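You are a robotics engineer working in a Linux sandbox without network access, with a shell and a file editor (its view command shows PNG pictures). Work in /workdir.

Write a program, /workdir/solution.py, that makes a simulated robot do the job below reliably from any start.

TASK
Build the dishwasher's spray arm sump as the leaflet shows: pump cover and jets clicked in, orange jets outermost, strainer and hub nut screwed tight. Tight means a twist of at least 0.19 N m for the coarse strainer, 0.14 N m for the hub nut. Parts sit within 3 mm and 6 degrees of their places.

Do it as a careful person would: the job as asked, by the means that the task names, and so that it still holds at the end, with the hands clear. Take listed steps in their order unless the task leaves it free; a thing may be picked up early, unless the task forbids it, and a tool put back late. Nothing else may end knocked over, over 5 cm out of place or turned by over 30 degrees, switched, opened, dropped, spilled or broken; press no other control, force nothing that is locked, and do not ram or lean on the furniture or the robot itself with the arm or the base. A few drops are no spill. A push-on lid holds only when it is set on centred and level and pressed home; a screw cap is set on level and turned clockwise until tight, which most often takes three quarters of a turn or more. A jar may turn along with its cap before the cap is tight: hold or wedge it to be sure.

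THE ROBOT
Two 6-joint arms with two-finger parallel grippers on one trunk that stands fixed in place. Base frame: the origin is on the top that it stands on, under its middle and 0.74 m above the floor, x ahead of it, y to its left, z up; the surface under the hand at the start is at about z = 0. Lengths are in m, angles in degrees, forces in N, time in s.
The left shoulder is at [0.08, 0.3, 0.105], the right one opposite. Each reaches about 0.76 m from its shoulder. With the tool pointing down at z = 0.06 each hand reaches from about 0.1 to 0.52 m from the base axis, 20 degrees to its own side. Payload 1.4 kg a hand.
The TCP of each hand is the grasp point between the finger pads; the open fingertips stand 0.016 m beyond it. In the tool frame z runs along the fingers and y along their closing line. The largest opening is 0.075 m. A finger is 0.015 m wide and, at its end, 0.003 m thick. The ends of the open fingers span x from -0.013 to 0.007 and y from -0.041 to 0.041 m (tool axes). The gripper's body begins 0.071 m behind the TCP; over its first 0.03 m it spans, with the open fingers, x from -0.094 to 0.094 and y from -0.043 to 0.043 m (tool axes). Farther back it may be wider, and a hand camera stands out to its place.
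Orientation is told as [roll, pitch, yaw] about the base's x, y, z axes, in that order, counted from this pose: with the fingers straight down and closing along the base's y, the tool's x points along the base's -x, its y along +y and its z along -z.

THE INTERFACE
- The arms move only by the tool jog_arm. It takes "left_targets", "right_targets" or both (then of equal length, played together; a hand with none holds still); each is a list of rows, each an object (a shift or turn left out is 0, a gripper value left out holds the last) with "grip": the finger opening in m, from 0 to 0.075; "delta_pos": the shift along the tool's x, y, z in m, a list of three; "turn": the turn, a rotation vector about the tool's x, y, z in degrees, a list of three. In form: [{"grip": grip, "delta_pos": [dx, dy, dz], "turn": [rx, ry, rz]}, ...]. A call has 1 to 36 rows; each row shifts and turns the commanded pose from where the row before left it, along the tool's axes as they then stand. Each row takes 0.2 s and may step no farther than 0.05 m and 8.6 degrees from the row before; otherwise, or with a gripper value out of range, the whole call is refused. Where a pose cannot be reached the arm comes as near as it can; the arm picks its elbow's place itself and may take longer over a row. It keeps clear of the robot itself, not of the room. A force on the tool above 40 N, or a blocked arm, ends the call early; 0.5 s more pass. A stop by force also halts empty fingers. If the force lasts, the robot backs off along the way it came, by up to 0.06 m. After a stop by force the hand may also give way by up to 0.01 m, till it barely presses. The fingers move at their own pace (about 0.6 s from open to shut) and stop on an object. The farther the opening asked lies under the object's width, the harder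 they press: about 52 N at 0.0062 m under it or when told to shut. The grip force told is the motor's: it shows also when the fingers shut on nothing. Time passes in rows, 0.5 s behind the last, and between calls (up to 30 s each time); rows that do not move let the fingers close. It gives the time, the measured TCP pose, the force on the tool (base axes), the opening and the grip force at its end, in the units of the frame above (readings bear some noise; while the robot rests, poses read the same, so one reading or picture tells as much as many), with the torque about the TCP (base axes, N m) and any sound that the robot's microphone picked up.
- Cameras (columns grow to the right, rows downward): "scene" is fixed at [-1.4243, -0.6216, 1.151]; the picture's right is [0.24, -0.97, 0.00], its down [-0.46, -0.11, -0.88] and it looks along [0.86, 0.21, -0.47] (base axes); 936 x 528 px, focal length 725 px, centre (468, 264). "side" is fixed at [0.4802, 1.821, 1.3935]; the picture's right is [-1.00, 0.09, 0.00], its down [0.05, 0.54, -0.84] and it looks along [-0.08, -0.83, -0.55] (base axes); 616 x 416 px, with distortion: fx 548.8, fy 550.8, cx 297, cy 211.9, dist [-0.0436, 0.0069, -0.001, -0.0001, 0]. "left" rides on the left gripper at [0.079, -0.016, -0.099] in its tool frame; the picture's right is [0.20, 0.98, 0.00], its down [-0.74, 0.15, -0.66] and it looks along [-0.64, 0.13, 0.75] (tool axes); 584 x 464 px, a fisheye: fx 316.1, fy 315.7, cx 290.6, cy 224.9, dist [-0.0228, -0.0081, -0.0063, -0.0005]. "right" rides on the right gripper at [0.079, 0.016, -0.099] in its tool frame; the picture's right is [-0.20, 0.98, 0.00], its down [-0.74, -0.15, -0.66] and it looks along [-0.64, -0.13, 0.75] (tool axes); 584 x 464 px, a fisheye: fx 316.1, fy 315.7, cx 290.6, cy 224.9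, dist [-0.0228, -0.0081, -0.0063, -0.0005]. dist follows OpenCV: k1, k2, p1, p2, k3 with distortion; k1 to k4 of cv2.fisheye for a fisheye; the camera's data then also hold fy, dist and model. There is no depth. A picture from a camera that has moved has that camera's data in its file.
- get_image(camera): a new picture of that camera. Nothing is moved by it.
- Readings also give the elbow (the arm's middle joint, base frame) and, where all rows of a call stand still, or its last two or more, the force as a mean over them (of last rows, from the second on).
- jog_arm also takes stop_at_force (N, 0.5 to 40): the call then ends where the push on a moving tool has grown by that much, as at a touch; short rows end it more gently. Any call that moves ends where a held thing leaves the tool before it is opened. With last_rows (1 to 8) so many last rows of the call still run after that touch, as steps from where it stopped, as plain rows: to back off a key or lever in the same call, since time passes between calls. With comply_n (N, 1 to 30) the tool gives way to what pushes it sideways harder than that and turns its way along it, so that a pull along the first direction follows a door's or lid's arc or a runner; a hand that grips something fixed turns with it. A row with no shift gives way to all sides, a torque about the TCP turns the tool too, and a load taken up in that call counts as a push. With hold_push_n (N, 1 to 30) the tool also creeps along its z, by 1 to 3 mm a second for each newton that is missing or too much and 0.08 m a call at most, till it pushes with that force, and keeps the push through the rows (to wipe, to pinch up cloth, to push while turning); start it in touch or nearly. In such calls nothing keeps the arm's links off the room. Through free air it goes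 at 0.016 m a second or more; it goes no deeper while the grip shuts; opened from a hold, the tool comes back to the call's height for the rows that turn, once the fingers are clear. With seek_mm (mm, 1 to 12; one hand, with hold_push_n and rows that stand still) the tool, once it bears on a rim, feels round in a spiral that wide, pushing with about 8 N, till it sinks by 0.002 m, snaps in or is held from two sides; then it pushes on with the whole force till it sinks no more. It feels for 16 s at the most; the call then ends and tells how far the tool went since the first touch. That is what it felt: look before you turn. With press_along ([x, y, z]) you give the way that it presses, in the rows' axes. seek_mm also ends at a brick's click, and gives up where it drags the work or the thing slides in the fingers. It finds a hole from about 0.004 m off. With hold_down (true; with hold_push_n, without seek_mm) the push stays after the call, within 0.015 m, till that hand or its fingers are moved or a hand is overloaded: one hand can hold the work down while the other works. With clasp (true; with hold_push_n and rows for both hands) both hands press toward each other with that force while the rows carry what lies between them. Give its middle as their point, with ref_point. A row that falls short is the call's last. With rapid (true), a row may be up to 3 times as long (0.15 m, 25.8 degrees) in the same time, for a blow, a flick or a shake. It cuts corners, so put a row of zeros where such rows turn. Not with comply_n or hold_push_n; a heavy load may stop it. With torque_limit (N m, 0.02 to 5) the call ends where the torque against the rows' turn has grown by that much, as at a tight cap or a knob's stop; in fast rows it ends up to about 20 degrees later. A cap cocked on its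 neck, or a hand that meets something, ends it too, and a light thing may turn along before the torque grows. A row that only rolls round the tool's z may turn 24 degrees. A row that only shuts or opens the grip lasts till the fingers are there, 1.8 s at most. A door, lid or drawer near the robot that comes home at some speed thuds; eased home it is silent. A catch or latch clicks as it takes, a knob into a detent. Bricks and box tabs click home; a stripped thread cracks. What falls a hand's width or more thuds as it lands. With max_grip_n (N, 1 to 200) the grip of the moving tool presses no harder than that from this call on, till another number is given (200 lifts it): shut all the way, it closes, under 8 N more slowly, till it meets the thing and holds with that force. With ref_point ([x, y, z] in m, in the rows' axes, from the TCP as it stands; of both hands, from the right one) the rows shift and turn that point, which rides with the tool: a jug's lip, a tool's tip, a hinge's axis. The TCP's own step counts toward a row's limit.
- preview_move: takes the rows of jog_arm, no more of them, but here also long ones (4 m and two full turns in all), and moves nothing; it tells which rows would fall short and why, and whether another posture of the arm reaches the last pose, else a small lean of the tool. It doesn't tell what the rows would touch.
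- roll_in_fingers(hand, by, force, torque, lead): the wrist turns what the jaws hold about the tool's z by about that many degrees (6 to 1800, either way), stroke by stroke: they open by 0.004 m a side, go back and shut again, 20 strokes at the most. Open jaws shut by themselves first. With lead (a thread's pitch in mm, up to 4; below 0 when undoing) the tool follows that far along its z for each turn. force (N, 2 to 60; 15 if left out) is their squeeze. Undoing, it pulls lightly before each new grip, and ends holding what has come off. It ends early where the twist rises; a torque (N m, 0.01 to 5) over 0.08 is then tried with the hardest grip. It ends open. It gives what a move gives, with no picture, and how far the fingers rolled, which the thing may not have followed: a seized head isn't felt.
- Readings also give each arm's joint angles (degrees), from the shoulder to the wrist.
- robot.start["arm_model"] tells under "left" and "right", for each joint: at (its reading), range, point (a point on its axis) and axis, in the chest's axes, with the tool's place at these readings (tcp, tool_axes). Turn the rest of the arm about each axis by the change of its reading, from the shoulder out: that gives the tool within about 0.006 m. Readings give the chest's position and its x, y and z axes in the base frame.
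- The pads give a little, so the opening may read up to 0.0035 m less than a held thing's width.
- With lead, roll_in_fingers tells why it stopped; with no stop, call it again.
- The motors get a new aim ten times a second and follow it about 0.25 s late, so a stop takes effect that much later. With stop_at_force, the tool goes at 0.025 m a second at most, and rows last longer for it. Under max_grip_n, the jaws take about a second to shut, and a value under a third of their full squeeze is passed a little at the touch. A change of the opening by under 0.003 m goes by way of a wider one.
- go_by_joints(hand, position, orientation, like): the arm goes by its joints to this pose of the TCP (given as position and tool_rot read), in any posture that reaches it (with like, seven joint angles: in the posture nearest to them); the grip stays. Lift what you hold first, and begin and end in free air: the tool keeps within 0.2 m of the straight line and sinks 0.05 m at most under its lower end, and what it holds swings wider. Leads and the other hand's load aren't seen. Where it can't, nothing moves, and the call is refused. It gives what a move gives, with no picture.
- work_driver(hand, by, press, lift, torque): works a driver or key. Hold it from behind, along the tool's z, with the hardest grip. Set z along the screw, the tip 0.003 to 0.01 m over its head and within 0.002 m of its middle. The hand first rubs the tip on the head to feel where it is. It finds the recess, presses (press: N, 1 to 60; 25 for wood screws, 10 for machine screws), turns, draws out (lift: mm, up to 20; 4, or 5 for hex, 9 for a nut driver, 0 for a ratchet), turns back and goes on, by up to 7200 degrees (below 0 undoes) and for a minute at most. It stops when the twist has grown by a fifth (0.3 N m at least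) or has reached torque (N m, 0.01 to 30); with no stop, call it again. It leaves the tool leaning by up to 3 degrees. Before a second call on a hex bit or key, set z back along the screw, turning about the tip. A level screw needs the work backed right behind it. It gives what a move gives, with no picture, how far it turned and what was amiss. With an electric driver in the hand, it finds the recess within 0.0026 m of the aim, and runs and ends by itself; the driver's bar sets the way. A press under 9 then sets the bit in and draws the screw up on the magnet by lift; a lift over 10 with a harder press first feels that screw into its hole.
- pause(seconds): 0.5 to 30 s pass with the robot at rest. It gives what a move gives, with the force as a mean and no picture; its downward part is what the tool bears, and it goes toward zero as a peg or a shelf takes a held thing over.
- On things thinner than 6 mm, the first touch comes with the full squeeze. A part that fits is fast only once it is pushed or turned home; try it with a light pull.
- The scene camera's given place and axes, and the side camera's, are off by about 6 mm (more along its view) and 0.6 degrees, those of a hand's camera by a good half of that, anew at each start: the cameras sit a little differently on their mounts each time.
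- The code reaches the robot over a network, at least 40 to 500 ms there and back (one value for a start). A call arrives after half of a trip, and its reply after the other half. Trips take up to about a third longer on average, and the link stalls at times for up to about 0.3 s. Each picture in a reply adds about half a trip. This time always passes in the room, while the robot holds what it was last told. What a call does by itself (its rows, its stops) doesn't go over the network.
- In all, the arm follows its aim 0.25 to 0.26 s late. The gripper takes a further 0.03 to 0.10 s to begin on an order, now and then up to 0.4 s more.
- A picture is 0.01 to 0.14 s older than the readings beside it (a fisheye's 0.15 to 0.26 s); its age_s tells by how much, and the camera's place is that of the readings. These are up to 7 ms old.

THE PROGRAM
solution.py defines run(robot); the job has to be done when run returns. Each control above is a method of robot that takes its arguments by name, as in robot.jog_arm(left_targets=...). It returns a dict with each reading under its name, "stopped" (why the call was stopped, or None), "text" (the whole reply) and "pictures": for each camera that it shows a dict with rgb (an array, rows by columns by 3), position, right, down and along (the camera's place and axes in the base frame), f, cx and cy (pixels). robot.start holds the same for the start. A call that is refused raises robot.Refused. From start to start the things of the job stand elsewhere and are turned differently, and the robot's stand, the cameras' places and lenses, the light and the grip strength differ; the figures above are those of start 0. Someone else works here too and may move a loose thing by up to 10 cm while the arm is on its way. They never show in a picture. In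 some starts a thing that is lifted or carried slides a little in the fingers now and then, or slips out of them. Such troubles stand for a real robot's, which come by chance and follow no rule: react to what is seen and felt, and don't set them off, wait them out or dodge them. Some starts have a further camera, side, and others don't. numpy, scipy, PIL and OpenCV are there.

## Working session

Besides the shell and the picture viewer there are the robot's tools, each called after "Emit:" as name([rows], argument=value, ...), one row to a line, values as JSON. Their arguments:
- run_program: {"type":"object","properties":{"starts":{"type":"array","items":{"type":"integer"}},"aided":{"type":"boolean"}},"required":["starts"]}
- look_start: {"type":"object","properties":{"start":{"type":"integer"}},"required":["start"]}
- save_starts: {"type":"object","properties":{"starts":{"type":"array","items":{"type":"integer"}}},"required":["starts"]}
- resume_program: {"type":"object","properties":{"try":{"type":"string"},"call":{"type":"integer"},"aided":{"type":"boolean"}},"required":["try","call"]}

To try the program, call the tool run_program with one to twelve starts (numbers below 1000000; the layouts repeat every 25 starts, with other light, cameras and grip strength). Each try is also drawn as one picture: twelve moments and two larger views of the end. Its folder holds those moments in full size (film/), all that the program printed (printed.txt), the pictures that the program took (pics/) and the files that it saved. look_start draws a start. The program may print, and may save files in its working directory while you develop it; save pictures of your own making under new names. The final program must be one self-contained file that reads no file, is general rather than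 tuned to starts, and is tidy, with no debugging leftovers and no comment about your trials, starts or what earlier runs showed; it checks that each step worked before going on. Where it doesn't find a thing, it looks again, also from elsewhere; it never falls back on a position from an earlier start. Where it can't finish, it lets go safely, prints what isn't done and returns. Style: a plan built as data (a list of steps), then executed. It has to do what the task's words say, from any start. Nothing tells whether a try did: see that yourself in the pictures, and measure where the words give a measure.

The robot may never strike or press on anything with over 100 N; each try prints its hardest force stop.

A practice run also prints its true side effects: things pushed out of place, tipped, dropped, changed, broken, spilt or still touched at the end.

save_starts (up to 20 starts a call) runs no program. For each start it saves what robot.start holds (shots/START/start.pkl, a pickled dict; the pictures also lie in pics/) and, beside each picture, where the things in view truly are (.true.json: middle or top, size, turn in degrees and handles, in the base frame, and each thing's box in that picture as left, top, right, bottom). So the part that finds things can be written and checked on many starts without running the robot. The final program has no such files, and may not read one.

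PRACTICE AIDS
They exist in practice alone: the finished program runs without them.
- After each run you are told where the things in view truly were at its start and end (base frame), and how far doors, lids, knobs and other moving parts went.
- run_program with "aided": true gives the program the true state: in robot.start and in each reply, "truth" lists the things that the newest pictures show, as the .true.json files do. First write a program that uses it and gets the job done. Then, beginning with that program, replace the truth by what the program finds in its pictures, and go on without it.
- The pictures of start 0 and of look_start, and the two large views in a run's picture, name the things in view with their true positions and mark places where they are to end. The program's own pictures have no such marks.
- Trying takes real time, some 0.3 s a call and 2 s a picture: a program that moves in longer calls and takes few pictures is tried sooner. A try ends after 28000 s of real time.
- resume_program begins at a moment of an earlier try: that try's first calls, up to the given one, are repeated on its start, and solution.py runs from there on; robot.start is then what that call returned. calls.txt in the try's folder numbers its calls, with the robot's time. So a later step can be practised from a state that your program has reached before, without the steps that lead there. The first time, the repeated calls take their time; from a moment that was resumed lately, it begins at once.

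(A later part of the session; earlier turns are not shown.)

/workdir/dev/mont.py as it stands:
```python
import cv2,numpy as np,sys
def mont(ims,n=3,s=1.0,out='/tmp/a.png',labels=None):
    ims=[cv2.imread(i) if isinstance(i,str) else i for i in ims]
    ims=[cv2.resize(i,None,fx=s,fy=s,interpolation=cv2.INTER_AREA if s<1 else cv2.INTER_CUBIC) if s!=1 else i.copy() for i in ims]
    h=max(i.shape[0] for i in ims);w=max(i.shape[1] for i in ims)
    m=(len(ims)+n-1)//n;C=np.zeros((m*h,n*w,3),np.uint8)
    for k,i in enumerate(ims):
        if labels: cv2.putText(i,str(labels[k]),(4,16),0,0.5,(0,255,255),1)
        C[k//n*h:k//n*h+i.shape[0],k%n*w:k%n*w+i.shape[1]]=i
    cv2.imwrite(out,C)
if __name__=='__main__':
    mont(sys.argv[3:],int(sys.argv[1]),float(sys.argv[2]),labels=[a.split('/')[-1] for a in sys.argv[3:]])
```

Emit:
run_program(starts=[100,101,104,109,114,117,120,122], aided=true)

```text
start 100: the program ran to its end; ended at 1609 s after 923 calls; force stops 0; side effects: none; picture: runs/016_start100/film.png
truly, at the start (base frame, m): pump impeller middle [0.449, -0.573, 0.012], turned -71.0 degrees; check valve middle [0.323, -0.5, 0.035], turned -90.0 degrees; steel screen middle [0.373, 0.195, 0.039], turned 0.0 degrees; fine filter middle [0.481, -0.36, 0.049], turned -90.0 degrees; thrust washer middle [0.263, -0.498, 0.028], turned -90.0 degrees; new spray arm middle [0.178, -0.159, 0.008], turned 92.0 degrees; pump cover middle [0.391, -0.345, 0.032], turned -90.0 degrees; coarse strainer middle [0.452, -0.438, 0.049], turned 76.0 degrees; hub nut middle [0.282, -0.263, 0.029], turned 88.0 degrees; drive jet middle [0.265, -0.403, 0.033], turned -90.0 degrees; wash jet middle [0.323, -0.355, 0.033], turned -90.0 degrees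; wash jet middle [0.323, -0.451, 0.033], turned -90.0 degrees; wash jet middle [0.265, -0.355, 0.033], turned -90.0 degrees; wash jet middle [0.265, -0.451, 0.033], turned -90.0 degrees; drive jet middle [0.323, -0.403, 0.033], turned -90.0 degrees; steel brush cup middle [0.253, -0.61, 0.043], turned 0.0 degrees
truly, at the end (base frame, m): steel screen middle [0.427, -0.161, 0.081], turned -90.0 degrees; fine filter middle [0.418, -0.086, 0.057], turned -75.0 degrees; new spray arm middle [0.462, -0.16, 0.124], turned 91.0 degrees; pump cover middle [0.435, -0.228, 0.043], turned -110.0 degrees; coarse strainer middle [0.419, -0.086, 0.079], turned 150.0 degrees; hub nut middle [0.461, -0.16, 0.144], turned 157.0 degrees; wash jet middle [0.462, -0.212, 0.135], turned 22.0 degrees; wash jet middle [0.463, -0.252, 0.135], turned -72.0 degrees; wash jet middle [0.461, -0.108, 0.136], turned 76.0 degrees; drive jet middle [0.463, -0.292, 0.137], turned 3.0 degrees; small soap bottle middle [0.338, -0.615, 0.059], turned -90.0 degrees; dishwasher sump middle [0.429, -0.16, 0.083], turned -90.0 degrees; steel brush cup middle [0.253, -0.61, 0.043], turned 0.0 degrees; sump board middle [0.372, -0.14, 0.017], turned -90.0 degrees; dish towel middle [0.512, 0.315, 0.021], its own corners [[0.38, 0.371, 0.002], [0.47, 0.332, 0.001], [0.645, 0.288, 0.002], [0.507, 0.222, 0.0]], 22% lying open; bamboo caddy middle [0.64, -0.565, 0.02], turned 0.0 degrees
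click the orange jet: the orange jet does not sit in its place
click the orange jet: the sump is nowhere to be seen
click the orange jet: the sump is nowhere to be seen
The sump is built.

start 101: the program ran to its end; ended at 1621 s after 984 calls; force stops 0; side effects: arm jet on the floor; picture: runs/016_start101/film.png
truly, at the start (base frame, m): pump impeller middle [0.432, -0.427, 0.03], turned 22.0 degrees; check valve middle [0.323, -0.5, 0.035], turned -90.0 degrees; steel screen middle [0.373, 0.195, 0.039], turned 0.0 degrees; fine filter middle [0.481, -0.36, 0.049], turned -90.0 degrees; thrust washer middle [0.263, -0.498, 0.028], turned -90.0 degrees; new spray arm middle [0.273, -0.17, 0.026], turned -90.0 degrees; pump cover middle [0.188, -0.217, 0.014], turned 115.0 degrees; coarse strainer middle [0.492, -0.608, 0.026], turned 156.0 degrees; hub nut middle [0.165, -0.515, 0.011], turned 80.0 degrees; drive jet middle [0.265, -0.403, 0.033], turned -90.0 degrees; wash jet middle [0.323, -0.355, 0.033], turned -90.0 degrees; wash jet middle [0.323, -0.451, 0.033], turned -90.0 degrees; wash jet middle [0.265, -0.355, 0.033], turned -90.0 degrees; wash jet middle [0.265, -0.451, 0.033], turned -90.0 degrees; drive jet middle [0.323, -0.403, 0.033], turned -90.0 degrees; steel brush cup middle [0.253, -0.61, 0.043], turned 0.0 degrees
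truly, at the end (base frame, m): pump impeller middle [0.434, -0.227, 0.038], turned 68.0 degrees; steel screen middle [0.429, -0.159, 0.081], turned -90.0 degrees; fine filter middle [0.419, -0.085, 0.057], turned -69.0 degrees; new spray arm middle [0.462, -0.159, 0.124], turned -89.0 degrees; pump cover middle [0.435, -0.227, 0.043], turned 26.0 degrees; coarse strainer middle [0.42, -0.085, 0.079], turned 125.0 degrees; hub nut middle [0.462, -0.159, 0.144], turned -35.0 degrees; drive jet middle [0.265, -0.403, 0.033], turned -90.0 degrees; wash jet middle [0.461, -0.107, 0.136], turned -140.0 degrees; wash jet middle [0.463, -0.251, 0.135], turned -53.0 degrees; wash jet middle [0.463, -0.211, 0.135], turned 22.0 degrees; drive jet middle [0.323, -0.403, 0.033], turned -90.0 degrees; small soap bottle middle [0.338, -0.615, 0.059], turned -90.0 degrees; dishwasher sump middle [0.43, -0.159, 0.083], turned -90.0 degrees; steel brush cup middle [0.253, -0.61, 0.043], turned 0.0 degrees; sump board middle [0.372, -0.14, 0.017], turned -90.0 degrees
click the blue jet: the place for the part is not where it was
click the blue jet: the blue jet has left the fingers
click the blue jet: no blue jet is to be seen
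click the blue jet: no blue jet is to be seen
click the blue jet: no blue jet is to be seen
click the blue jet: no blue jet is to be seen
click the blue jet: no blue jet is to be seen
Not done: click the blue jet; click the orange jet; click the orange jet; align the spray arm

start 104: the program ran to its end; ended at 2019 s after 1228 calls; force stops 0; side effects: none; picture: runs/016_start104/film.png
truly, at the start (base frame, m): pump impeller middle [0.207, -0.422, 0.02], turned 83.0 degrees; check valve middle [0.323, -0.5, 0.035], turned -90.0 degrees; steel screen middle [0.373, 0.195, 0.039], turned 0.0 degrees; fine filter middle [0.481, -0.36, 0.049], turned -90.0 degrees; thrust washer middle [0.263, -0.498, 0.028], turned -90.0 degrees; new spray arm middle [0.239, -0.124, 0.026], turned 57.0 degrees; pump cover middle [0.391, -0.345, 0.032], turned -90.0 degrees; coarse strainer middle [0.497, -0.6, 0.027], turned -175.0 degrees; hub nut middle [0.444, -0.439, 0.029], turned -137.0 degrees; drive jet middle [0.265, -0.403, 0.033], turned -90.0 degrees; wash jet middle [0.323, -0.355, 0.033], turned -90.0 degrees; wash jet middle [0.323, -0.451, 0.033], turned -90.0 degrees; wash jet middle [0.265, -0.355, 0.033], turned -90.0 degrees; wash jet middle [0.265, -0.451, 0.033], turned -90.0 degrees; drive jet middle [0.323, -0.403, 0.033], turned -90.0 degrees; steel brush cup middle [0.253, -0.61, 0.043], turned 0.0 degrees
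truly, at the end (base frame, m): steel screen middle [0.43, -0.16, 0.081], turned -90.0 degrees; fine filter middle [0.42, -0.088, 0.057], turned -92.0 degrees; new spray arm middle [0.463, -0.162, 0.124], turned 86.0 degrees; coarse strainer middle [0.421, -0.087, 0.079], turned -119.0 degrees; hub nut middle [0.463, -0.161, 0.144], turned -77.0 degrees; drive jet middle [0.473, -0.03, 0.136], turned -146.0 degrees; wash jet middle [0.456, -0.253, 0.135], turned 12.0 degrees; wash jet middle [0.467, -0.11, 0.136], turned -82.0 degrees; wash jet middle [0.47, -0.07, 0.136], turned -15.0 degrees; wash jet middle [0.459, -0.213, 0.135], turned 52.0 degrees; drive jet middle [0.453, -0.293, 0.135], turned -9.0 degrees; dishwasher sump middle [0.431, -0.161, 0.083], turned -90.0 degrees; small soap bottle middle [0.338, -0.615, 0.059], turned -90.0 degrees; sump board middle [0.373, -0.14, 0.017], turned -90.0 degrees; steel brush cup middle [0.253, -0.61, 0.043], turned 0.0 degrees; dish towel middle [0.511, 0.315, 0.021], its own corners [[0.379, 0.371, 0.003], [0.47, 0.332, 0.001], [0.645, 0.288, 0.002], [0.507, 0.222, 0.0]], 22% lying open
insert the impeller: the fingers do not get round the impeller
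insert the impeller: the fingers do not get round the impeller
insert the impeller: the fingers do not get round the impeller
screw the coarse strainer: the coarse strainer cannot be set in as it is held
click the blue jet: the arm cannot reach that far
click the blue jet: the blue jet does not sit in its place
click the orange jet: the orange jet has left the fingers
click the orange jet: the place for the part is not where it was
align the spray arm: the spray arm is not where it was
align the spray arm: the spray arm is not where it was
align the spray arm: the spray arm is not where it was
align the spray arm: the spray arm is not where it was
align the spray arm: the spray arm is not where it was
Not done: align the spray arm

start 109: the program ran to its end; ended at 260 s after 195 calls; force stops 0; side effects: none; picture: runs/016_start109/film.png
truly, at the start (base frame, m): pump impeller middle [0.491, -0.427, 0.03], turned 7.0 degrees; check valve middle [0.323, -0.5, 0.035], turned -90.0 degrees; steel screen middle [0.373, 0.195, 0.039], turned 0.0 degrees; fine filter middle [0.481, -0.36, 0.049], turned -90.0 degrees; thrust washer middle [0.263, -0.498, 0.028], turned -90.0 degrees; new spray arm middle [0.198, -0.142, 0.021], turned 109.0 degrees; pump cover middle [0.391, -0.345, 0.032], turned -90.0 degrees; coarse strainer middle [0.187, -0.449, 0.031], turned 31.0 degrees; hub nut middle [0.425, -0.548, 0.011], turned -46.0 degrees; drive jet middle [0.265, -0.403, 0.033], turned -90.0 degrees; wash jet middle [0.323, -0.355, 0.033], turned -90.0 degrees; wash jet middle [0.323, -0.451, 0.033], turned -90.0 degrees; wash jet middle [0.265, -0.355, 0.033], turned -90.0 degrees; wash jet middle [0.265, -0.451, 0.033], turned -90.0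 degrees; drive jet middle [0.323, -0.403, 0.033], turned -90.0 degrees; steel brush cup middle [0.253, -0.61, 0.043], turned 0.0 degrees
truly, at the end (base frame, m): check valve middle [0.392, -0.164, 0.045], turned -42.0 degrees; steel screen middle [0.373, 0.195, 0.039], turned 0.0 degrees; fine filter middle [0.481, -0.36, 0.049], turned -90.0 degrees; thrust washer middle [0.263, -0.498, 0.028], turned -90.0 degrees; new spray arm middle [0.198, -0.142, 0.021], turned 109.0 degrees; pump cover middle [0.436, -0.228, 0.043], turned -55.0 degrees; coarse strainer middle [0.187, -0.449, 0.031], turned 31.0 degrees; hub nut middle [0.425, -0.548, 0.011], turned -46.0 degrees; drive jet middle [0.265, -0.403, 0.033], turned -90.0 degrees; wash jet middle [0.323, -0.355, 0.033], turned -90.0 degrees; wash jet middle [0.323, -0.451, 0.033], turned -90.0 degrees; wash jet middle [0.265, -0.355, 0.033], turned -90.0 degrees; wash jet middle [0.265, -0.451, 0.033], turned -90.0 degrees; drive jet middle [0.323, -0.403, 0.033], turned -90.0 degrees; small soap bottle middle [0.338, -0.615, 0.059], turned -90.0 degrees; dishwasher sump middle [0.431, -0.16, 0.083], turned -90.0 degrees
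insert the steel screen: the arm cannot reach that far
insert the steel screen: the arm cannot reach that far
insert the steel screen: the arm cannot reach that far
insert the steel screen: the arm cannot reach that far
insert the steel screen: the arm cannot reach that far
Not done: insert the steel screen; insert the fine filter; screw the coarse strainer; insert the thrust washer; insert the spray arm; screw the hub nut; click the blue jet; align the spray arm; click the blue jet; click the blue jet; click the blue jet; click the orange jet; click the orange jet; align the spray arm

start 114: the program ran to its end; ended at 1406 s after 800 calls; force stops 0; side effects: none; picture: runs/016_start114/film.png
truly, at the start (base frame, m): pump impeller middle [0.207, -0.459, 0.02], turned 107.0 degrees; check valve middle [0.323, -0.5, 0.035], turned -90.0 degrees; steel screen middle [0.373, 0.195, 0.039], turned 0.0 degrees; fine filter middle [0.481, -0.36, 0.049], turned -90.0 degrees; thrust washer middle [0.263, -0.498, 0.028], turned -90.0 degrees; new spray arm middle [0.196, -0.082, 0.022], turned 116.0 degrees; pump cover middle [0.391, -0.345, 0.032], turned -90.0 degrees; coarse strainer middle [0.454, -0.561, 0.031], turned 167.0 degrees; hub nut middle [0.432, -0.433, 0.029], turned 114.0 degrees; drive jet middle [0.265, -0.403, 0.033], turned -90.0 degrees; wash jet middle [0.323, -0.355, 0.033], turned -90.0 degrees; wash jet middle [0.323, -0.451, 0.033], turned -90.0 degrees; wash jet middle [0.265, -0.355, 0.033], turned -90.0 degrees; wash jet middle [0.265, -0.451, 0.033], turned -90.0 degrees; drive jet middle [0.323, -0.403, 0.033], turned -90.0 degrees; steel brush cup middle [0.253, -0.61, 0.043], turned 0.0 degrees
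truly, at the end (base frame, m): pump impeller middle [0.435, -0.228, 0.038], turned -86.0 degrees; steel screen middle [0.431, -0.161, 0.081], turned -90.0 degrees; fine filter middle [0.42, -0.086, 0.057], turned -45.0 degrees; new spray arm middle [0.463, -0.16, 0.124], turned 90.0 degrees; pump cover middle [0.436, -0.228, 0.043], turned -54.0 degrees; coarse strainer middle [0.421, -0.086, 0.079], turned -106.0 degrees; hub nut middle [0.463, -0.16, 0.144], turned 179.0 degrees; drive jet middle [0.464, -0.292, 0.135], turned -13.0 degrees; wash jet middle [0.464, -0.252, 0.135], turned -104.0 degrees; wash jet middle [0.463, -0.212, 0.137], turned 30.0 degrees; wash jet middle [0.463, -0.068, 0.136], turned 51.0 degrees; wash jet middle [0.463, -0.108, 0.136], turned 33.0 degrees; drive jet middle [0.462, -0.028, 0.137], turned 46.0 degrees; small soap bottle middle [0.338, -0.615, 0.059], turned -90.0 degrees; dishwasher sump middle [0.431, -0.16, 0.083], turned -90.0 degrees; steel brush cup middle [0.253, -0.61, 0.043], turned 0.0 degrees
The sump is built.

start 117: the program ran to its end; ended at 300 s after 179 calls; force stops 0; side effects: none; picture: runs/016_start117/film.png
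truly, at the start (base frame, m): pump impeller middle [0.427, -0.579, 0.012], turned -70.0 degrees; check valve middle [0.323, -0.5, 0.035], turned -90.0 degrees; steel screen middle [0.373, 0.195, 0.039], turned 0.0 degrees; fine filter middle [0.481, -0.36, 0.049], turned -90.0 degrees; thrust washer middle [0.263, -0.498, 0.028], turned -90.0 degrees; new spray arm middle [0.273, -0.17, 0.026], turned -90.0 degrees; pump cover middle [0.17, -0.213, 0.014], turned -11.0 degrees; coarse strainer middle [0.424, -0.46, 0.049], turned -100.0 degrees; hub nut middle [0.197, -0.495, 0.016], turned 67.0 degrees; drive jet middle [0.265, -0.403, 0.033], turned -90.0 degrees; wash jet middle [0.323, -0.355, 0.033], turned -90.0 degrees; wash jet middle [0.323, -0.451, 0.033], turned -90.0 degrees; wash jet middle [0.265, -0.355, 0.033], turned -90.0 degrees; wash jet middle [0.265, -0.451, 0.033], turned -90.0 degrees; drive jet middle [0.323, -0.403, 0.033], turned -90.0 degrees; steel brush cup middle [0.253, -0.61, 0.043], turned 0.0 degrees
truly, at the end (base frame, m): check valve middle [0.391, -0.164, 0.045], turned -29.0 degrees; steel screen middle [0.312, 0.063, 0.031], turned 1.0 degrees; fine filter middle [0.481, -0.36, 0.049], turned -90.0 degrees; thrust washer middle [0.263, -0.498, 0.028], turned -90.0 degrees; new spray arm middle [0.273, -0.171, 0.027], turned -90.0 degrees; pump cover middle [0.436, -0.228, 0.043], turned -68.0 degrees; coarse strainer middle [0.424, -0.46, 0.049], turned -100.0 degrees; hub nut middle [0.197, -0.495, 0.016], turned 67.0 degrees; drive jet middle [0.265, -0.403, 0.033], turned -90.0 degrees; wash jet middle [0.323, -0.355, 0.033], turned -90.0 degrees; wash jet middle [0.323, -0.451, 0.033], turned -90.0 degrees; wash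 jet middle [0.265, -0.355, 0.033], turned -90.0 degrees; wash jet middle [0.265, -0.451, 0.033], turned -90.0 degrees; drive jet middle [0.323, -0.403, 0.033], turned -90.0 degrees; small soap bottle middle [0.338, -0.615, 0.059], turned -90.0 degrees; dishwasher sump middle [0.431, -0.16, 0.083], turned -90.0 degrees
click the pump cover: the pump cover is not where it was
insert the steel screen: the arm cannot reach that far
insert the steel screen: the arm cannot reach that far
insert the steel screen: the arm cannot reach that far
insert the steel screen: the arm cannot reach that far
insert the steel screen: the arm cannot reach that far
Not done: insert the steel screen; insert the fine filter; screw the coarse strainer; insert the thrust washer; insert the spray arm; screw the hub nut; click the blue jet; align the spray arm; click the blue jet; click the blue jet; click the blue jet; click the orange jet; click the orange jet; align the spray arm

start 120: the program ran to its end; ended at 1560 s after 954 calls; force stops 0; side effects: none; picture: runs/016_start120/film.png
truly, at the start (base frame, m): pump impeller middle [0.202, -0.533, 0.012], turned 78.0 degrees; check valve middle [0.323, -0.5, 0.035], turned -90.0 degrees; steel screen middle [0.373, 0.195, 0.039], turned 0.0 degrees; fine filter middle [0.481, -0.36, 0.049], turned -90.0 degrees; thrust washer middle [0.263, -0.498, 0.028], turned -90.0 degrees; new spray arm middle [0.25, -0.184, 0.026], turned 106.0 degrees; pump cover middle [0.408, -0.41, 0.032], turned 174.0 degrees; coarse strainer middle [0.432, -0.596, 0.027], turned -2.0 degrees; hub nut middle [0.18, -0.41, 0.011], turned -131.0 degrees; drive jet middle [0.265, -0.403, 0.033], turned -90.0 degrees; wash jet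 middle [0.323, -0.355, 0.033], turned -90.0 degrees; wash jet middle [0.323, -0.451, 0.033], turned -90.0 degrees; wash jet middle [0.265, -0.355, 0.033], turned -90.0 degrees; wash jet middle [0.265, -0.451, 0.033], turned -90.0 degrees; drive jet middle [0.323, -0.403, 0.033], turned -90.0 degrees; steel brush cup middle [0.253, -0.61, 0.043], turned 0.0 degrees
truly, at the end (base frame, m): steel screen middle [0.43, -0.161, 0.081], turned -91.0 degrees; fine filter middle [0.421, -0.086, 0.057], turned -79.0 degrees; new spray arm middle [0.463, -0.16, 0.124], turned 91.0 degrees; pump cover middle [0.435, -0.227, 0.043], turned -173.0 degrees; coarse strainer middle [0.421, -0.085, 0.079], turned 114.0 degrees; hub nut middle [0.463, -0.16, 0.144], turned -87.0 degrees; drive jet middle [0.462, -0.028, 0.136], turned -28.0 degrees; wash jet middle [0.464, -0.252, 0.135], turned 70.0 degrees; wash jet middle [0.462, -0.108, 0.136], turned -162.0 degrees; wash jet middle [0.462, -0.068, 0.136], turned -56.0 degrees; wash jet middle [0.464, -0.212, 0.135], turned 62.0 degrees; drive jet middle [0.465, -0.292, 0.135], turned -47.0 degrees; dishwasher sump middle [0.431, -0.159, 0.083], turned -90.0 degrees; small soap bottle middle [0.338, -0.615, 0.059], turned -90.0 degrees; steel brush cup middle [0.253, -0.61, 0.043], turned 0.0 degrees; sump board middle [0.373, -0.14, 0.017], turned -90.0 degrees
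insert the steel screen: the arm cannot reach that far
insert the steel screen: the arm cannot reach that far
click the blue jet: the arm cannot reach that far
click the blue jet: the blue jet does not sit in its place
The sump is built.

start 122: the program ran to its end; ended at 1228 s after 721 calls; force stops 0; side effects: none; picture: runs/016_start122/film.png
truly, at the start (base frame, m): pump impeller middle [0.195, -0.506, 0.012], turned 164.0 degrees; check valve middle [0.323, -0.5, 0.035], turned -90.0 degrees; steel screen middle [0.373, 0.195, 0.039], turned 0.0 degrees; fine filter middle [0.481, -0.36, 0.049], turned -90.0 degrees; thrust washer middle [0.263, -0.498, 0.028], turned -90.0 degrees; new spray arm middle [0.204, -0.158, 0.022], turned 111.0 degrees; pump cover middle [0.196, -0.358, 0.023], turned 49.0 degrees; coarse strainer middle [0.454, -0.466, 0.049], turned -115.0 degrees; hub nut middle [0.416, -0.571, 0.011], turned 112.0 degrees; drive jet middle [0.265, -0.403, 0.033], turned -90.0 degrees; wash jet middle [0.323, -0.355, 0.033], turned -90.0 degrees; wash jet middle [0.323, -0.451, 0.033], turned -90.0 degrees; wash jet middle [0.265, -0.355, 0.033], turned -90.0 degrees; wash jet middle [0.265, -0.451, 0.033], turned -90.0 degrees; drive jet middle [0.323, -0.403, 0.033], turned -90.0 degrees; steel brush cup middle [0.253, -0.61, 0.043], turned 0.0 degrees
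truly, at the end (base frame, m): steel screen middle [0.442, -0.147, 0.092], turned -99.0 degrees; fine filter middle [0.446, -0.071, 0.071], turned -69.0 degrees; new spray arm middle [0.471, -0.154, 0.137], turned 104.0 degrees; coarse strainer middle [0.446, -0.073, 0.093], turned -43.0 degrees; hub nut middle [0.471, -0.155, 0.157], turned -137.0 degrees; drive jet middle [0.265, -0.403, 0.033], turned -90.0 degrees; wash jet middle [0.324, -0.355, 0.033], turned -90.0 degrees; wash jet middle [0.323, -0.451, 0.033], turned -90.0 degrees; wash jet middle [0.266, -0.355, 0.033], turned -90.0 degrees; wash jet middle [0.265, -0.451, 0.033], turned -90.0 degrees; drive jet middle [0.323, -0.403, 0.033], turned -90.0 degrees; small soap bottle middle [0.338, -0.615, 0.059], turned -90.0 degrees; dishwasher sump middle [0.444, -0.147, 0.094], turned -99.0 degrees; steel brush cup middle [0.256, -0.609, 0.043], turned 0.0 degrees; sump board middle [0.374, -0.14, 0.017], turned -90.0 degrees; dish towel middle [0.512, 0.315, 0.021], its own corners [[0.38, 0.371, 0.003], [0.47, 0.332, 0.001], [0.645, 0.288, 0.002], [0.508, 0.222, 0.0]], 22% lying open
screw the hub nut: the hub nut does not sit in its place
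screw the hub nut: the hub nut does not sit in its place
screw the hub nut: the hub nut is not where it was
screw the hub nut: the hub nut is not where it was
screw the hub nut: the hub nut is not where it was
Not done: screw the hub nut; click the blue jet; align the spray arm; click the blue jet; click the blue jet; click the blue jet; click the orange jet; click the orange jet; align the spray arm
```

```bash
cd /workdir; pkill -f "free -m"; sort -k2 -n /tmp/mem.txt | tail -2
dev/tp 016 | cut -c1-900
```

```text
00:52:52 1387 2599
00:52:12 1412 2574
016_start100: ivalve: iimpeller:t87 ccover:t128 iscreen:t169 ifilter:t235 sstrainer:t309 iwasher:t443 iarm:t494 snut:t537 cjet:t974 aarm:t1021 cjet:t1042 cjet:t1090 cjet:t1139 cjet:t1186 cjet:t1235 [the orange jet does not sit in its place] cjet1:t1280 [the sump is nowhere to be seen] cjet2:t1345 [the sump is nowhere to be seen] cjet3:t1416 aarm:t1579 END t1609 cpu 171.69
016_start101: ivalve: iimpeller:t92 ccover:t164 iscreen:t206 ifilter:t260 sstrainer:t310 iwasher:t600 iarm:t656 snut:t702 cjet:t1156 [the place for the part is not where it was] cjet1:t1176 [the blue jet has left the fingers] cjet2:t1216 aarm:t1313 cjet:t1332 cjet:t1380 cjet:t1423 [no blue jet is to be seen] cjet1:t1423 [no blue jet is to be seen] cjet2:t1466 [no blue jet is to be seen] cjet3:t1515 [no blue jet is to be seen] cjet4:t1562 [no blue jet is to be seen] END t1621 cpu 178.28
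016_start104: ivalve: iimpeller:t80 [the fingers do not get round the impeller] iimpeller1:t147 [the fingers do not get round the impeller] iimpeller2:t235 [the fingers do not get round the impeller] iimpeller3:t318 ccover:t440 iscreen:t488 ifilter:t545 sstrainer:t596 [the coarse strainer cannot be set in as it is held] sstrainer1:t661 iwasher:t833 iarm:t907 snut:t946 cjet:t1356 aarm:t1396 cjet:t1417 cjet:t1477 cjet:t1520 [the arm cannot reach that far] cjet1:t1563 [the blue jet does not sit in its place] cjet2:t1594 cjet:t1737 cjet:t1780 [the orange jet has left the fingers] cjet1:t1798 [the place for the part is not where it was] cjet2:t1852 aarm:t1896 [the spray arm is not where it was] aarm1:t1918 [the spray arm is not where it was] aarm2:t1942 [the spray arm is not where it was] aarm3:t1966 [the spray arm is not where it was] aarm4:t1991 [the spray arm is not where it was] END t2019
016_start109: ivalve: iimpeller:t86 ccover:t132 iscreen:t174 [the arm cannot reach that far] iscreen1:t174 [the arm cannot reach that far] iscreen2:t193 [the arm cannot reach that far] iscreen3:t214 [the arm cannot reach that far] iscreen4:t235 [the arm cannot reach that far] END t260 cpu 40.21
016_start114: ivalve: iimpeller:t81 ccover:t121 iscreen:t204 ifilter:t266 sstrainer:t331 iwasher:t469 iarm:t546 snut:t591 cjet:t1013 aarm:t1059 cjet:t1080 cjet:t1129 cjet:t1169 cjet:t1242 cjet:t1287 aarm:t1376 END t1406 cpu 85.29
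016_start117: ivalve: iimpeller:t85 ccover:t147 [the pump cover is not where it was] ccover1:t157 iscreen:t232 [the arm cannot reach that far] iscreen1:t232 [the arm cannot reach that far] iscreen2:t278 [the arm cannot reach that far] iscreen3:t278 [the arm cannot reach that far] iscreen4:t278 [the arm cannot reach that far] END t300 cpu 49.37
016_start120: ivalve: iimpeller:t112 ccover:t149 iscreen:t221 [the arm cannot reach that far] iscreen1:t221 [the arm cannot reach that far] iscreen2:t268 ifilter:t340 sstrainer:t406 iwasher:t628 iarm:t677 snut:t720 cjet:t1121 aarm:t1163 cjet:t1187 cjet:t1235 cjet:t1292 [the arm cannot reach that far] cjet1:t1334 [the blue jet does not sit in its place] cjet2:t1361 cjet:t1444 cjet:t1486 aarm:t1554 END t1560 cpu 120.60
016_start122: ivalve: iimpeller:t88 ccover:t149 iscreen:t190 ifilter:t250 sstrainer:t289 iwasher:t421 iarm:t474 snut:t513 [the hub nut does not sit in its place] snut1:t928 [the hub nut does not sit in its place] snut2:t1062 [the hub nut is not where it was] snut3:t1115 [the hub nut is not where it was] snut4:t1168 [the hub nut is not where it was] END t1228 cpu 109.15
```

View /workdir/runs/016_start114/film.png

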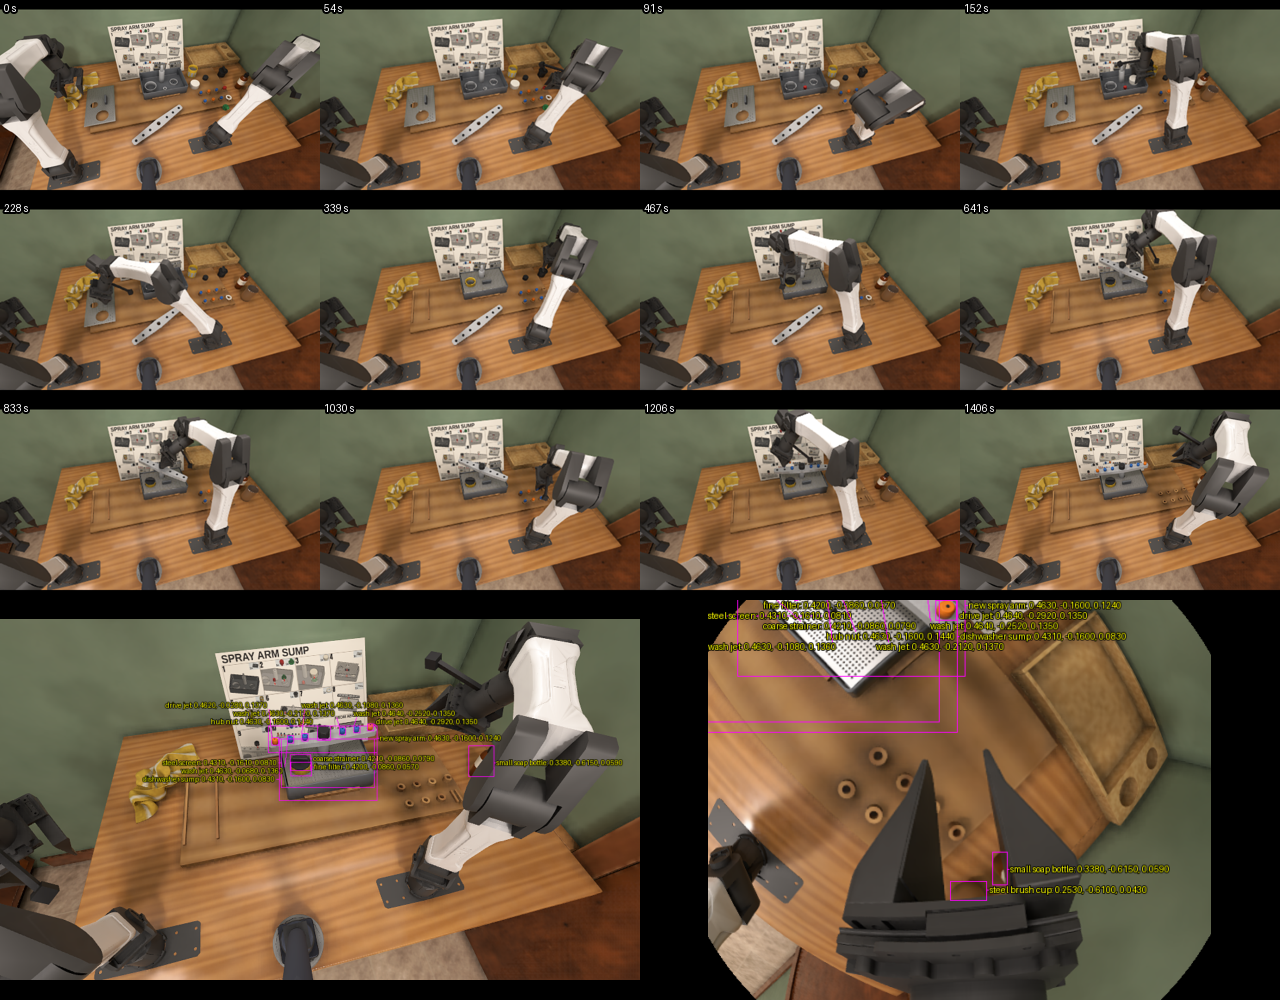

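```bash
cd /workdir && awk '/===== screw hub nut 0/,/===== screw hub nut 1/' runs/016_start122/dev.txt | grep -E "TW|AFTER|TROUBLE|SEATED|sight|heard" | sed -E 's/hardest press[^|]*(\| stops so far: [0-9]+)?//; s/by \[[^]]*\] \[[^]]*\]//' | awk '/TW cmd/{printf "%.0f>%.0f:%s ", $3,$5,$7; next} /TW stroke/{printf "S(%s left %s z %s) ", $5,$7,$9; next} /AFTER/{next} {print}' | cut -c1-330
```

```text
  sight hub nut 0.89 48  at [412.3 -576.7 11.6] TRUE [416.0 -571.0 11.0] tilt 0 yaw 112.0 err [-4.4 -5.8 2.1]
  sight hub nut 0.85 46  at [412.6 -579.0 10.3] TRUE [416.0 -571.0 11.0] tilt 0 yaw 112.0 err [-3.7 -5.7 0.6]
  sight hub nut 0.80 44  at [412.5 -580.1 10.6] TRUE [416.0 -571.0 11.0] tilt 0 yaw 112.0 err [-3.4 -8.0 -0.7]
130>130:0.08 S(0.10 left 0.68 z 144.25)   sight hub nut 0.85 45  at [457.6 -165.5 155.7] TRUE [464.0 -161.0 156.0] tilt 0 yaw 158.0 err [-6.5 -4.7 -0.8]
  sight hub nut 0.82 44  at [457.4 -164.8 155.6] TRUE [464.0 -161.0 156.0] tilt 0 yaw 158.0 err [-6.5 -4.7 -0.3]
  sight hub nut 0.78 42  at [457.4 -165.0 155.8] TRUE [464.0 -161.0 156.0] tilt 0 yaw 158.0 err [-6.6 -3.8 -0.4]
160>160:0.07 S(0.09 left 0.72 z 145.43)   sight hub nut 0.79 42  at [457.6 -165.8 155.0] TRUE [465.0 -161.0 155.0] tilt 0 yaw 36.0 err [-7.5 -4.7 1.3]
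160>161:0.12 S(0.13 left 1.84 z 144.35)   sight hub nut 0.81 44  at [458.1 -166.0 154.2] TRUE [464.0 -161.0 154.0] tilt 0 yaw -82.0 err [-6.5 -4.7 1.2]
161>162:0.10 S(0.13 left 1.20 z 143.74)   sight hub nut 0.85 46  at [457.8 -166.2 153.4] TRUE [464.0 -161.0 154.0] tilt 0 yaw 160.0 err [-6.5 -4.7 0.6]
162>163:0.11 S(0.09 left 1.15 z 143.25)   sight hub nut 0.84 46  at [458.0 -166.4 152.8] TRUE [464.0 -161.0 153.0] tilt 0 yaw 41.0 err [-6.5 -4.7 1.1]
162>163:0.11 S(0.12 left 0.90 z 143.40)   sight hub nut 0.87 47  at [457.9 -166.4 152.2] TRUE [464.0 -161.0 152.0] tilt 0 yaw -79.0 err [-6.5 -4.7 2.3]
160>161:0.12 S(0.13 left 2.26 z 142.54)   sight hub nut 0.85 46  at [458.0 -166.4 151.4] TRUE [464.0 -161.0 152.0] tilt 0 yaw 163.0 err [-6.5 -4.7 1.4]
161>161:0.08 S(0.11 left 1.03 z 141.31)   sight hub nut 0.85 38  at [458.0 -166.0 150.8] TRUE [464.0 -161.0 151.0] tilt 0 yaw 44.0 err [-6.5 -4.7 1.2]
161>161:0.13 S(0.14 left 1.01 z 140.28)   sight hub nut 0.86 47  at [457.9 -166.4 150.1] TRUE [464.0 -161.0 150.0] tilt 0 yaw -75.0 err [-6.5 -4.7 1.2]
161>162:0.09 S(0.11 left 0.94 z 139.96)   sight hub nut 0.91 41  at [458.2 -166.1 149.4] TRUE [464.0 -161.0 150.0] tilt 0 yaw 166.0 err [-6.5 -4.7 0.9]
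162>162:0.10 S(0.11 left 0.86 z 138.65)   sight hub nut 0.80 44  at [458.6 -166.0 148.7] TRUE [464.0 -161.0 149.0] tilt 0 yaw 46.0 err [-6.5 -4.7 0.5]
161>162:0.13 S(0.10 left 1.19 z 138.34)   sight hub nut 0.84 46  at [458.1 -166.3 148.1] TRUE [464.0 -161.0 148.0] tilt 0 yaw -73.0 err [-6.5 -4.7 1.2]
161>162:0.10 S(0.13 left 1.51 z 137.87)   sight hub nut 0.87 46  at [458.5 -166.6 147.3] TRUE [464.0 -161.0 148.0] tilt 0 yaw 169.0 err [-6.5 -4.7 0.8]
161>162:0.07 S(0.12 left 1.92 z 137.50)   sight hub nut 0.86 47  at [458.3 -166.7 146.7] TRUE [464.0 -161.0 147.0] tilt 0 yaw 50.0 err [-6.5 -4.7 1.4]
161>162:0.11 S(0.13 left 1.31 z 135.73)   sight hub nut 0.76 41  at [458.6 -166.5 145.9] TRUE [464.0 -161.0 146.0] tilt 0 yaw -68.0 err [-6.5 -4.7 0.6]
161>162:0.12 S(0.09 left 1.19 z 135.54)   sight hub nut 0.84 44  at [458.5 -166.8 145.8] TRUE [464.0 -161.0 146.0] tilt 0 yaw 172.0 err [-6.5 -4.7 0.4]
160>161:0.11 S(0.13 left 1.29 z 134.77)   sight hub nut 0.87 47  at [458.4 -166.7 145.5] TRUE [464.0 -161.0 145.0] tilt 0 yaw 54.0 err [-6.5 -4.7 0.7]
160>161:0.11 S(0.14 left 2.09 z 134.54)   sight hub nut 0.87 47  at [458.1 -166.4 144.3] TRUE [464.0 -161.0 145.0] tilt 0 yaw -63.0 err [-6.5 -4.7 0.4]
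161>161:0.08 S(-0.10 left 52.70 z 132.09) 94>96:0.59   sight hub nut 0.94 51  at [461.5 -169.5 144.5] TRUE [464.0 -161.0 144.0] tilt 0 yaw -128.0 err [-6.5 -4.7 -1.1]
  SEATED [4.0 -3.9 1.6]
  sight hub nut 0.91 49  at [461.6 -169.4 143.6] TRUE [464.0 -161.0 144.0] tilt 0 yaw -128.0 err [-6.5 -4.7 -1.1]
  SEATED [4.1 -3.7 0.7]
  sight hub nut 0.98 15  at [459.6 -170.0 145.3] TRUE [464.0 -161.0 144.0] tilt 0 yaw -128.0 err [-6.5 -4.7 -1.1]
  SEATED [2.1 -4.4 2.4]
TROUBLE the hub nut does not sit in its place
```

```bash
cd /workdir && n=$(grep -n "TROUBLE" runs/016_start122/dev.txt | head -1 | cut -d: -f1); sed -n "$((n-26)),$((n+12))p" runs/016_start122/dev.txt | sed -E 's/hardest press[^|]*(\| stops so far: [0-9]+)?//; s/ lag \[[^]]*\]//; s/  */ /g' | cut -c1-210
```

```text
 sight hub nut 0.87 47 by [0.6 -0.8 -1.2] [0.0 0.0 0.0] at [458.1 -166.4 144.3] TRUE [464.0 -161.0 145.0] tilt 0 yaw -63.0 err [-6.5 -4.7 0.4]
 miss [2.8 -0.9 3.3 0.3 -0.6 0.1] way [-1.0 1.0 -1.0 1.0 1.0 1.0] fr [3.1 9.2 9.8 9.9 7.4 8.1]
 c517 r t909 [455.4 -174.1 153.3] w47.7 g0 F [-6.8 0.8 -3.3] T[-0.07 -0.09 -0.10] 
 miss [0.5 -0.5 0.6 0.4 0.4 -0.7] way [-1.0 1.0 -1.0 1.0 1.0 1.0] fr [3.1 9.2 9.8 9.9 7.4 8.1]
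 c518 r t910 [457.3 -175.3 154.2] w30.7 g36 F [-6.2 1.2 -1.6] T[-0.05 -0.06 -0.05] {'max_grip_n': 40} 
 AFTER -2115.00 [458.1 -166.4 144.3]
 c519 r t912 [456.7 -174.9 153.9] w30.7 g36 F [5.7 -0.8 4.4] T[-0.16 -0.17 0.08] 
 TW cmd 160.70 got 161.40 Tz 0.08 w 30.70
 c520 r t918 [452.7 -172.1 152.8] w30.7 g36 F [-0.2 0.5 -0.2] T[0.05 0.05 -0.10] {'torque_limit': 0.2} stopped in row 18 (right hand): the torque grew by the amount asked; the commanded pose is now the measured
 TW stroke -120.00 Tz -0.10 left 52.70 z 132.09
 c521 r t919 [452.0 -169.9 153.5] w30.7 g36 F [-0.0 -4.8 0.3] T[0.20 0.02 0.59] 
 TW cmd 93.81 got 96.16 Tz 0.59 w 30.70
 c522 r t920 [452.1 -169.8 153.6] w30.7 g36 F [1.6 -1.0 -0.2] T[0.27 0.13 0.05] 
 c523 r t921 [452.1 -169.8 153.6] w47.8 g0 F [0.1 -0.2 -0.1] T[0.01 0.00 -0.02] {'max_grip_n': 200} 
 c524 r t923 [432.3 -171.0 171.9] w47.8 g0 F [1.8 -0.3 -2.1] T[0.02 -0.06 0.07] 
 look 525 0.37 46 moved [0.0 0.0 0.0] [0.0 0.0 0.0] resid [-3.7 3.4 -0.3] 
 sight hub nut 0.94 51 by [4.0 -3.9 1.6] [-0.1 -0.1 -0.3] at [461.5 -169.5 144.5] TRUE [464.0 -161.0 144.0] tilt 0 yaw -128.0 err [-6.5 -4.7 -1.1]
 SEATED [4.0 -3.9 1.6]
 c526 r t925 [429.7 -171.4 222.0] w47.8 g0 F [-4.5 -2.2 -3.9] T[0.07 -0.11 -0.06] 
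 look 527 0.31 34 moved [0.0 0.0 0.0] [0.0 0.0 0.0] resid [-1.7 2.4 -1.4] 
 sight hub nut 0.91 49 by [4.1 -3.7 0.7] [-0.1 -0.1 -0.3] at [461.6 -169.4 143.6] TRUE [464.0 -161.0 144.0] tilt 0 yaw -128.0 err [-6.5 -4.7 -1.1]
 SEATED [4.1 -3.7 0.7]
 c528 r t928 [430.0 -171.5 302.5] w47.8 g0 F [-5.0 -2.6 -7.0] T[0.05 -0.09 -0.07] 
 look 529 0 0 moved [0.0 0.0 0.0] [0.0 0.0 0.0] resid [0.0 0.0 0.0] 
 sight hub nut 0.98 15 by [2.1 -4.4 2.4] [-0.1 -0.2 -0.3] at [459.6 -170.0 145.3] TRUE [464.0 -161.0 144.0] tilt 0 yaw -128.0 err [-6.5 -4.7 -1.1]
 SEATED [2.1 -4.4 2.4]
TROUBLE the hub nut does not sit in its place
===== screw hub nut 1
 c530 r t933 [336.1 -148.5 243.1] w47.8 g0 F [4.8 2.1 3.2] T[-0.06 -0.11 0.02] 
 look 531 0.58 203 moved [-1.8 1.5 0.9] [0.0 0.1 0.4] resid [0.6 0.1 0.7] 
 look 532 0.57 199 moved [-0.0 0.2 0.4] [0.1 0.1 -0.1] resid [0.3 0.2 0.6] 
 c533 r t936 [335.0 -151.5 243.9] w47.8 g0 F [4.0 0.2 3.7] T[-0.13 0.04 0.00] 
 look 534 0.67 217 moved [0.4 0.2 -0.0] [0.0 0.1 -0.0] resid [0.7 0.2 0.3] 
 c535 r t938 [263.3 -59.1 242.8] w47.8 g0 F [-4.3 -2.9 -4.8] T[-0.08 0.03 -0.06] 
 look 536 0.71 160 moved [-0.1 -0.2 0.7] [0.0 -0.0 -0.1] resid [-0.1 0.7 0.6] 
 c537 r t940 [155.2 1.0 243.7] w47.8 g0 F [-3.3 -3.9 -3.9] T[0.03 -0.10 -0.05] 
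 look 538 0.79 128 moved [-0.5 0.9 1.2] [0.3 -0.0 0.0] resid [-0.2 0.1 -0.2] 
 c539 r t943 [373.9 -264.7 243.1] w47.8 g0 F [2.6 -1.0 3.4] T[-0.02 -0.08 0.04] 
 look 540 0.63 168 moved [-2.4 1.0 -0.5] [0.1 0.4 0.1] resid [-0.1 0.2 0.4] 
```

```bash
cd /workdir && dev/py vw.py 016_start122 516 525 527 529
```

```text
(no output)
```

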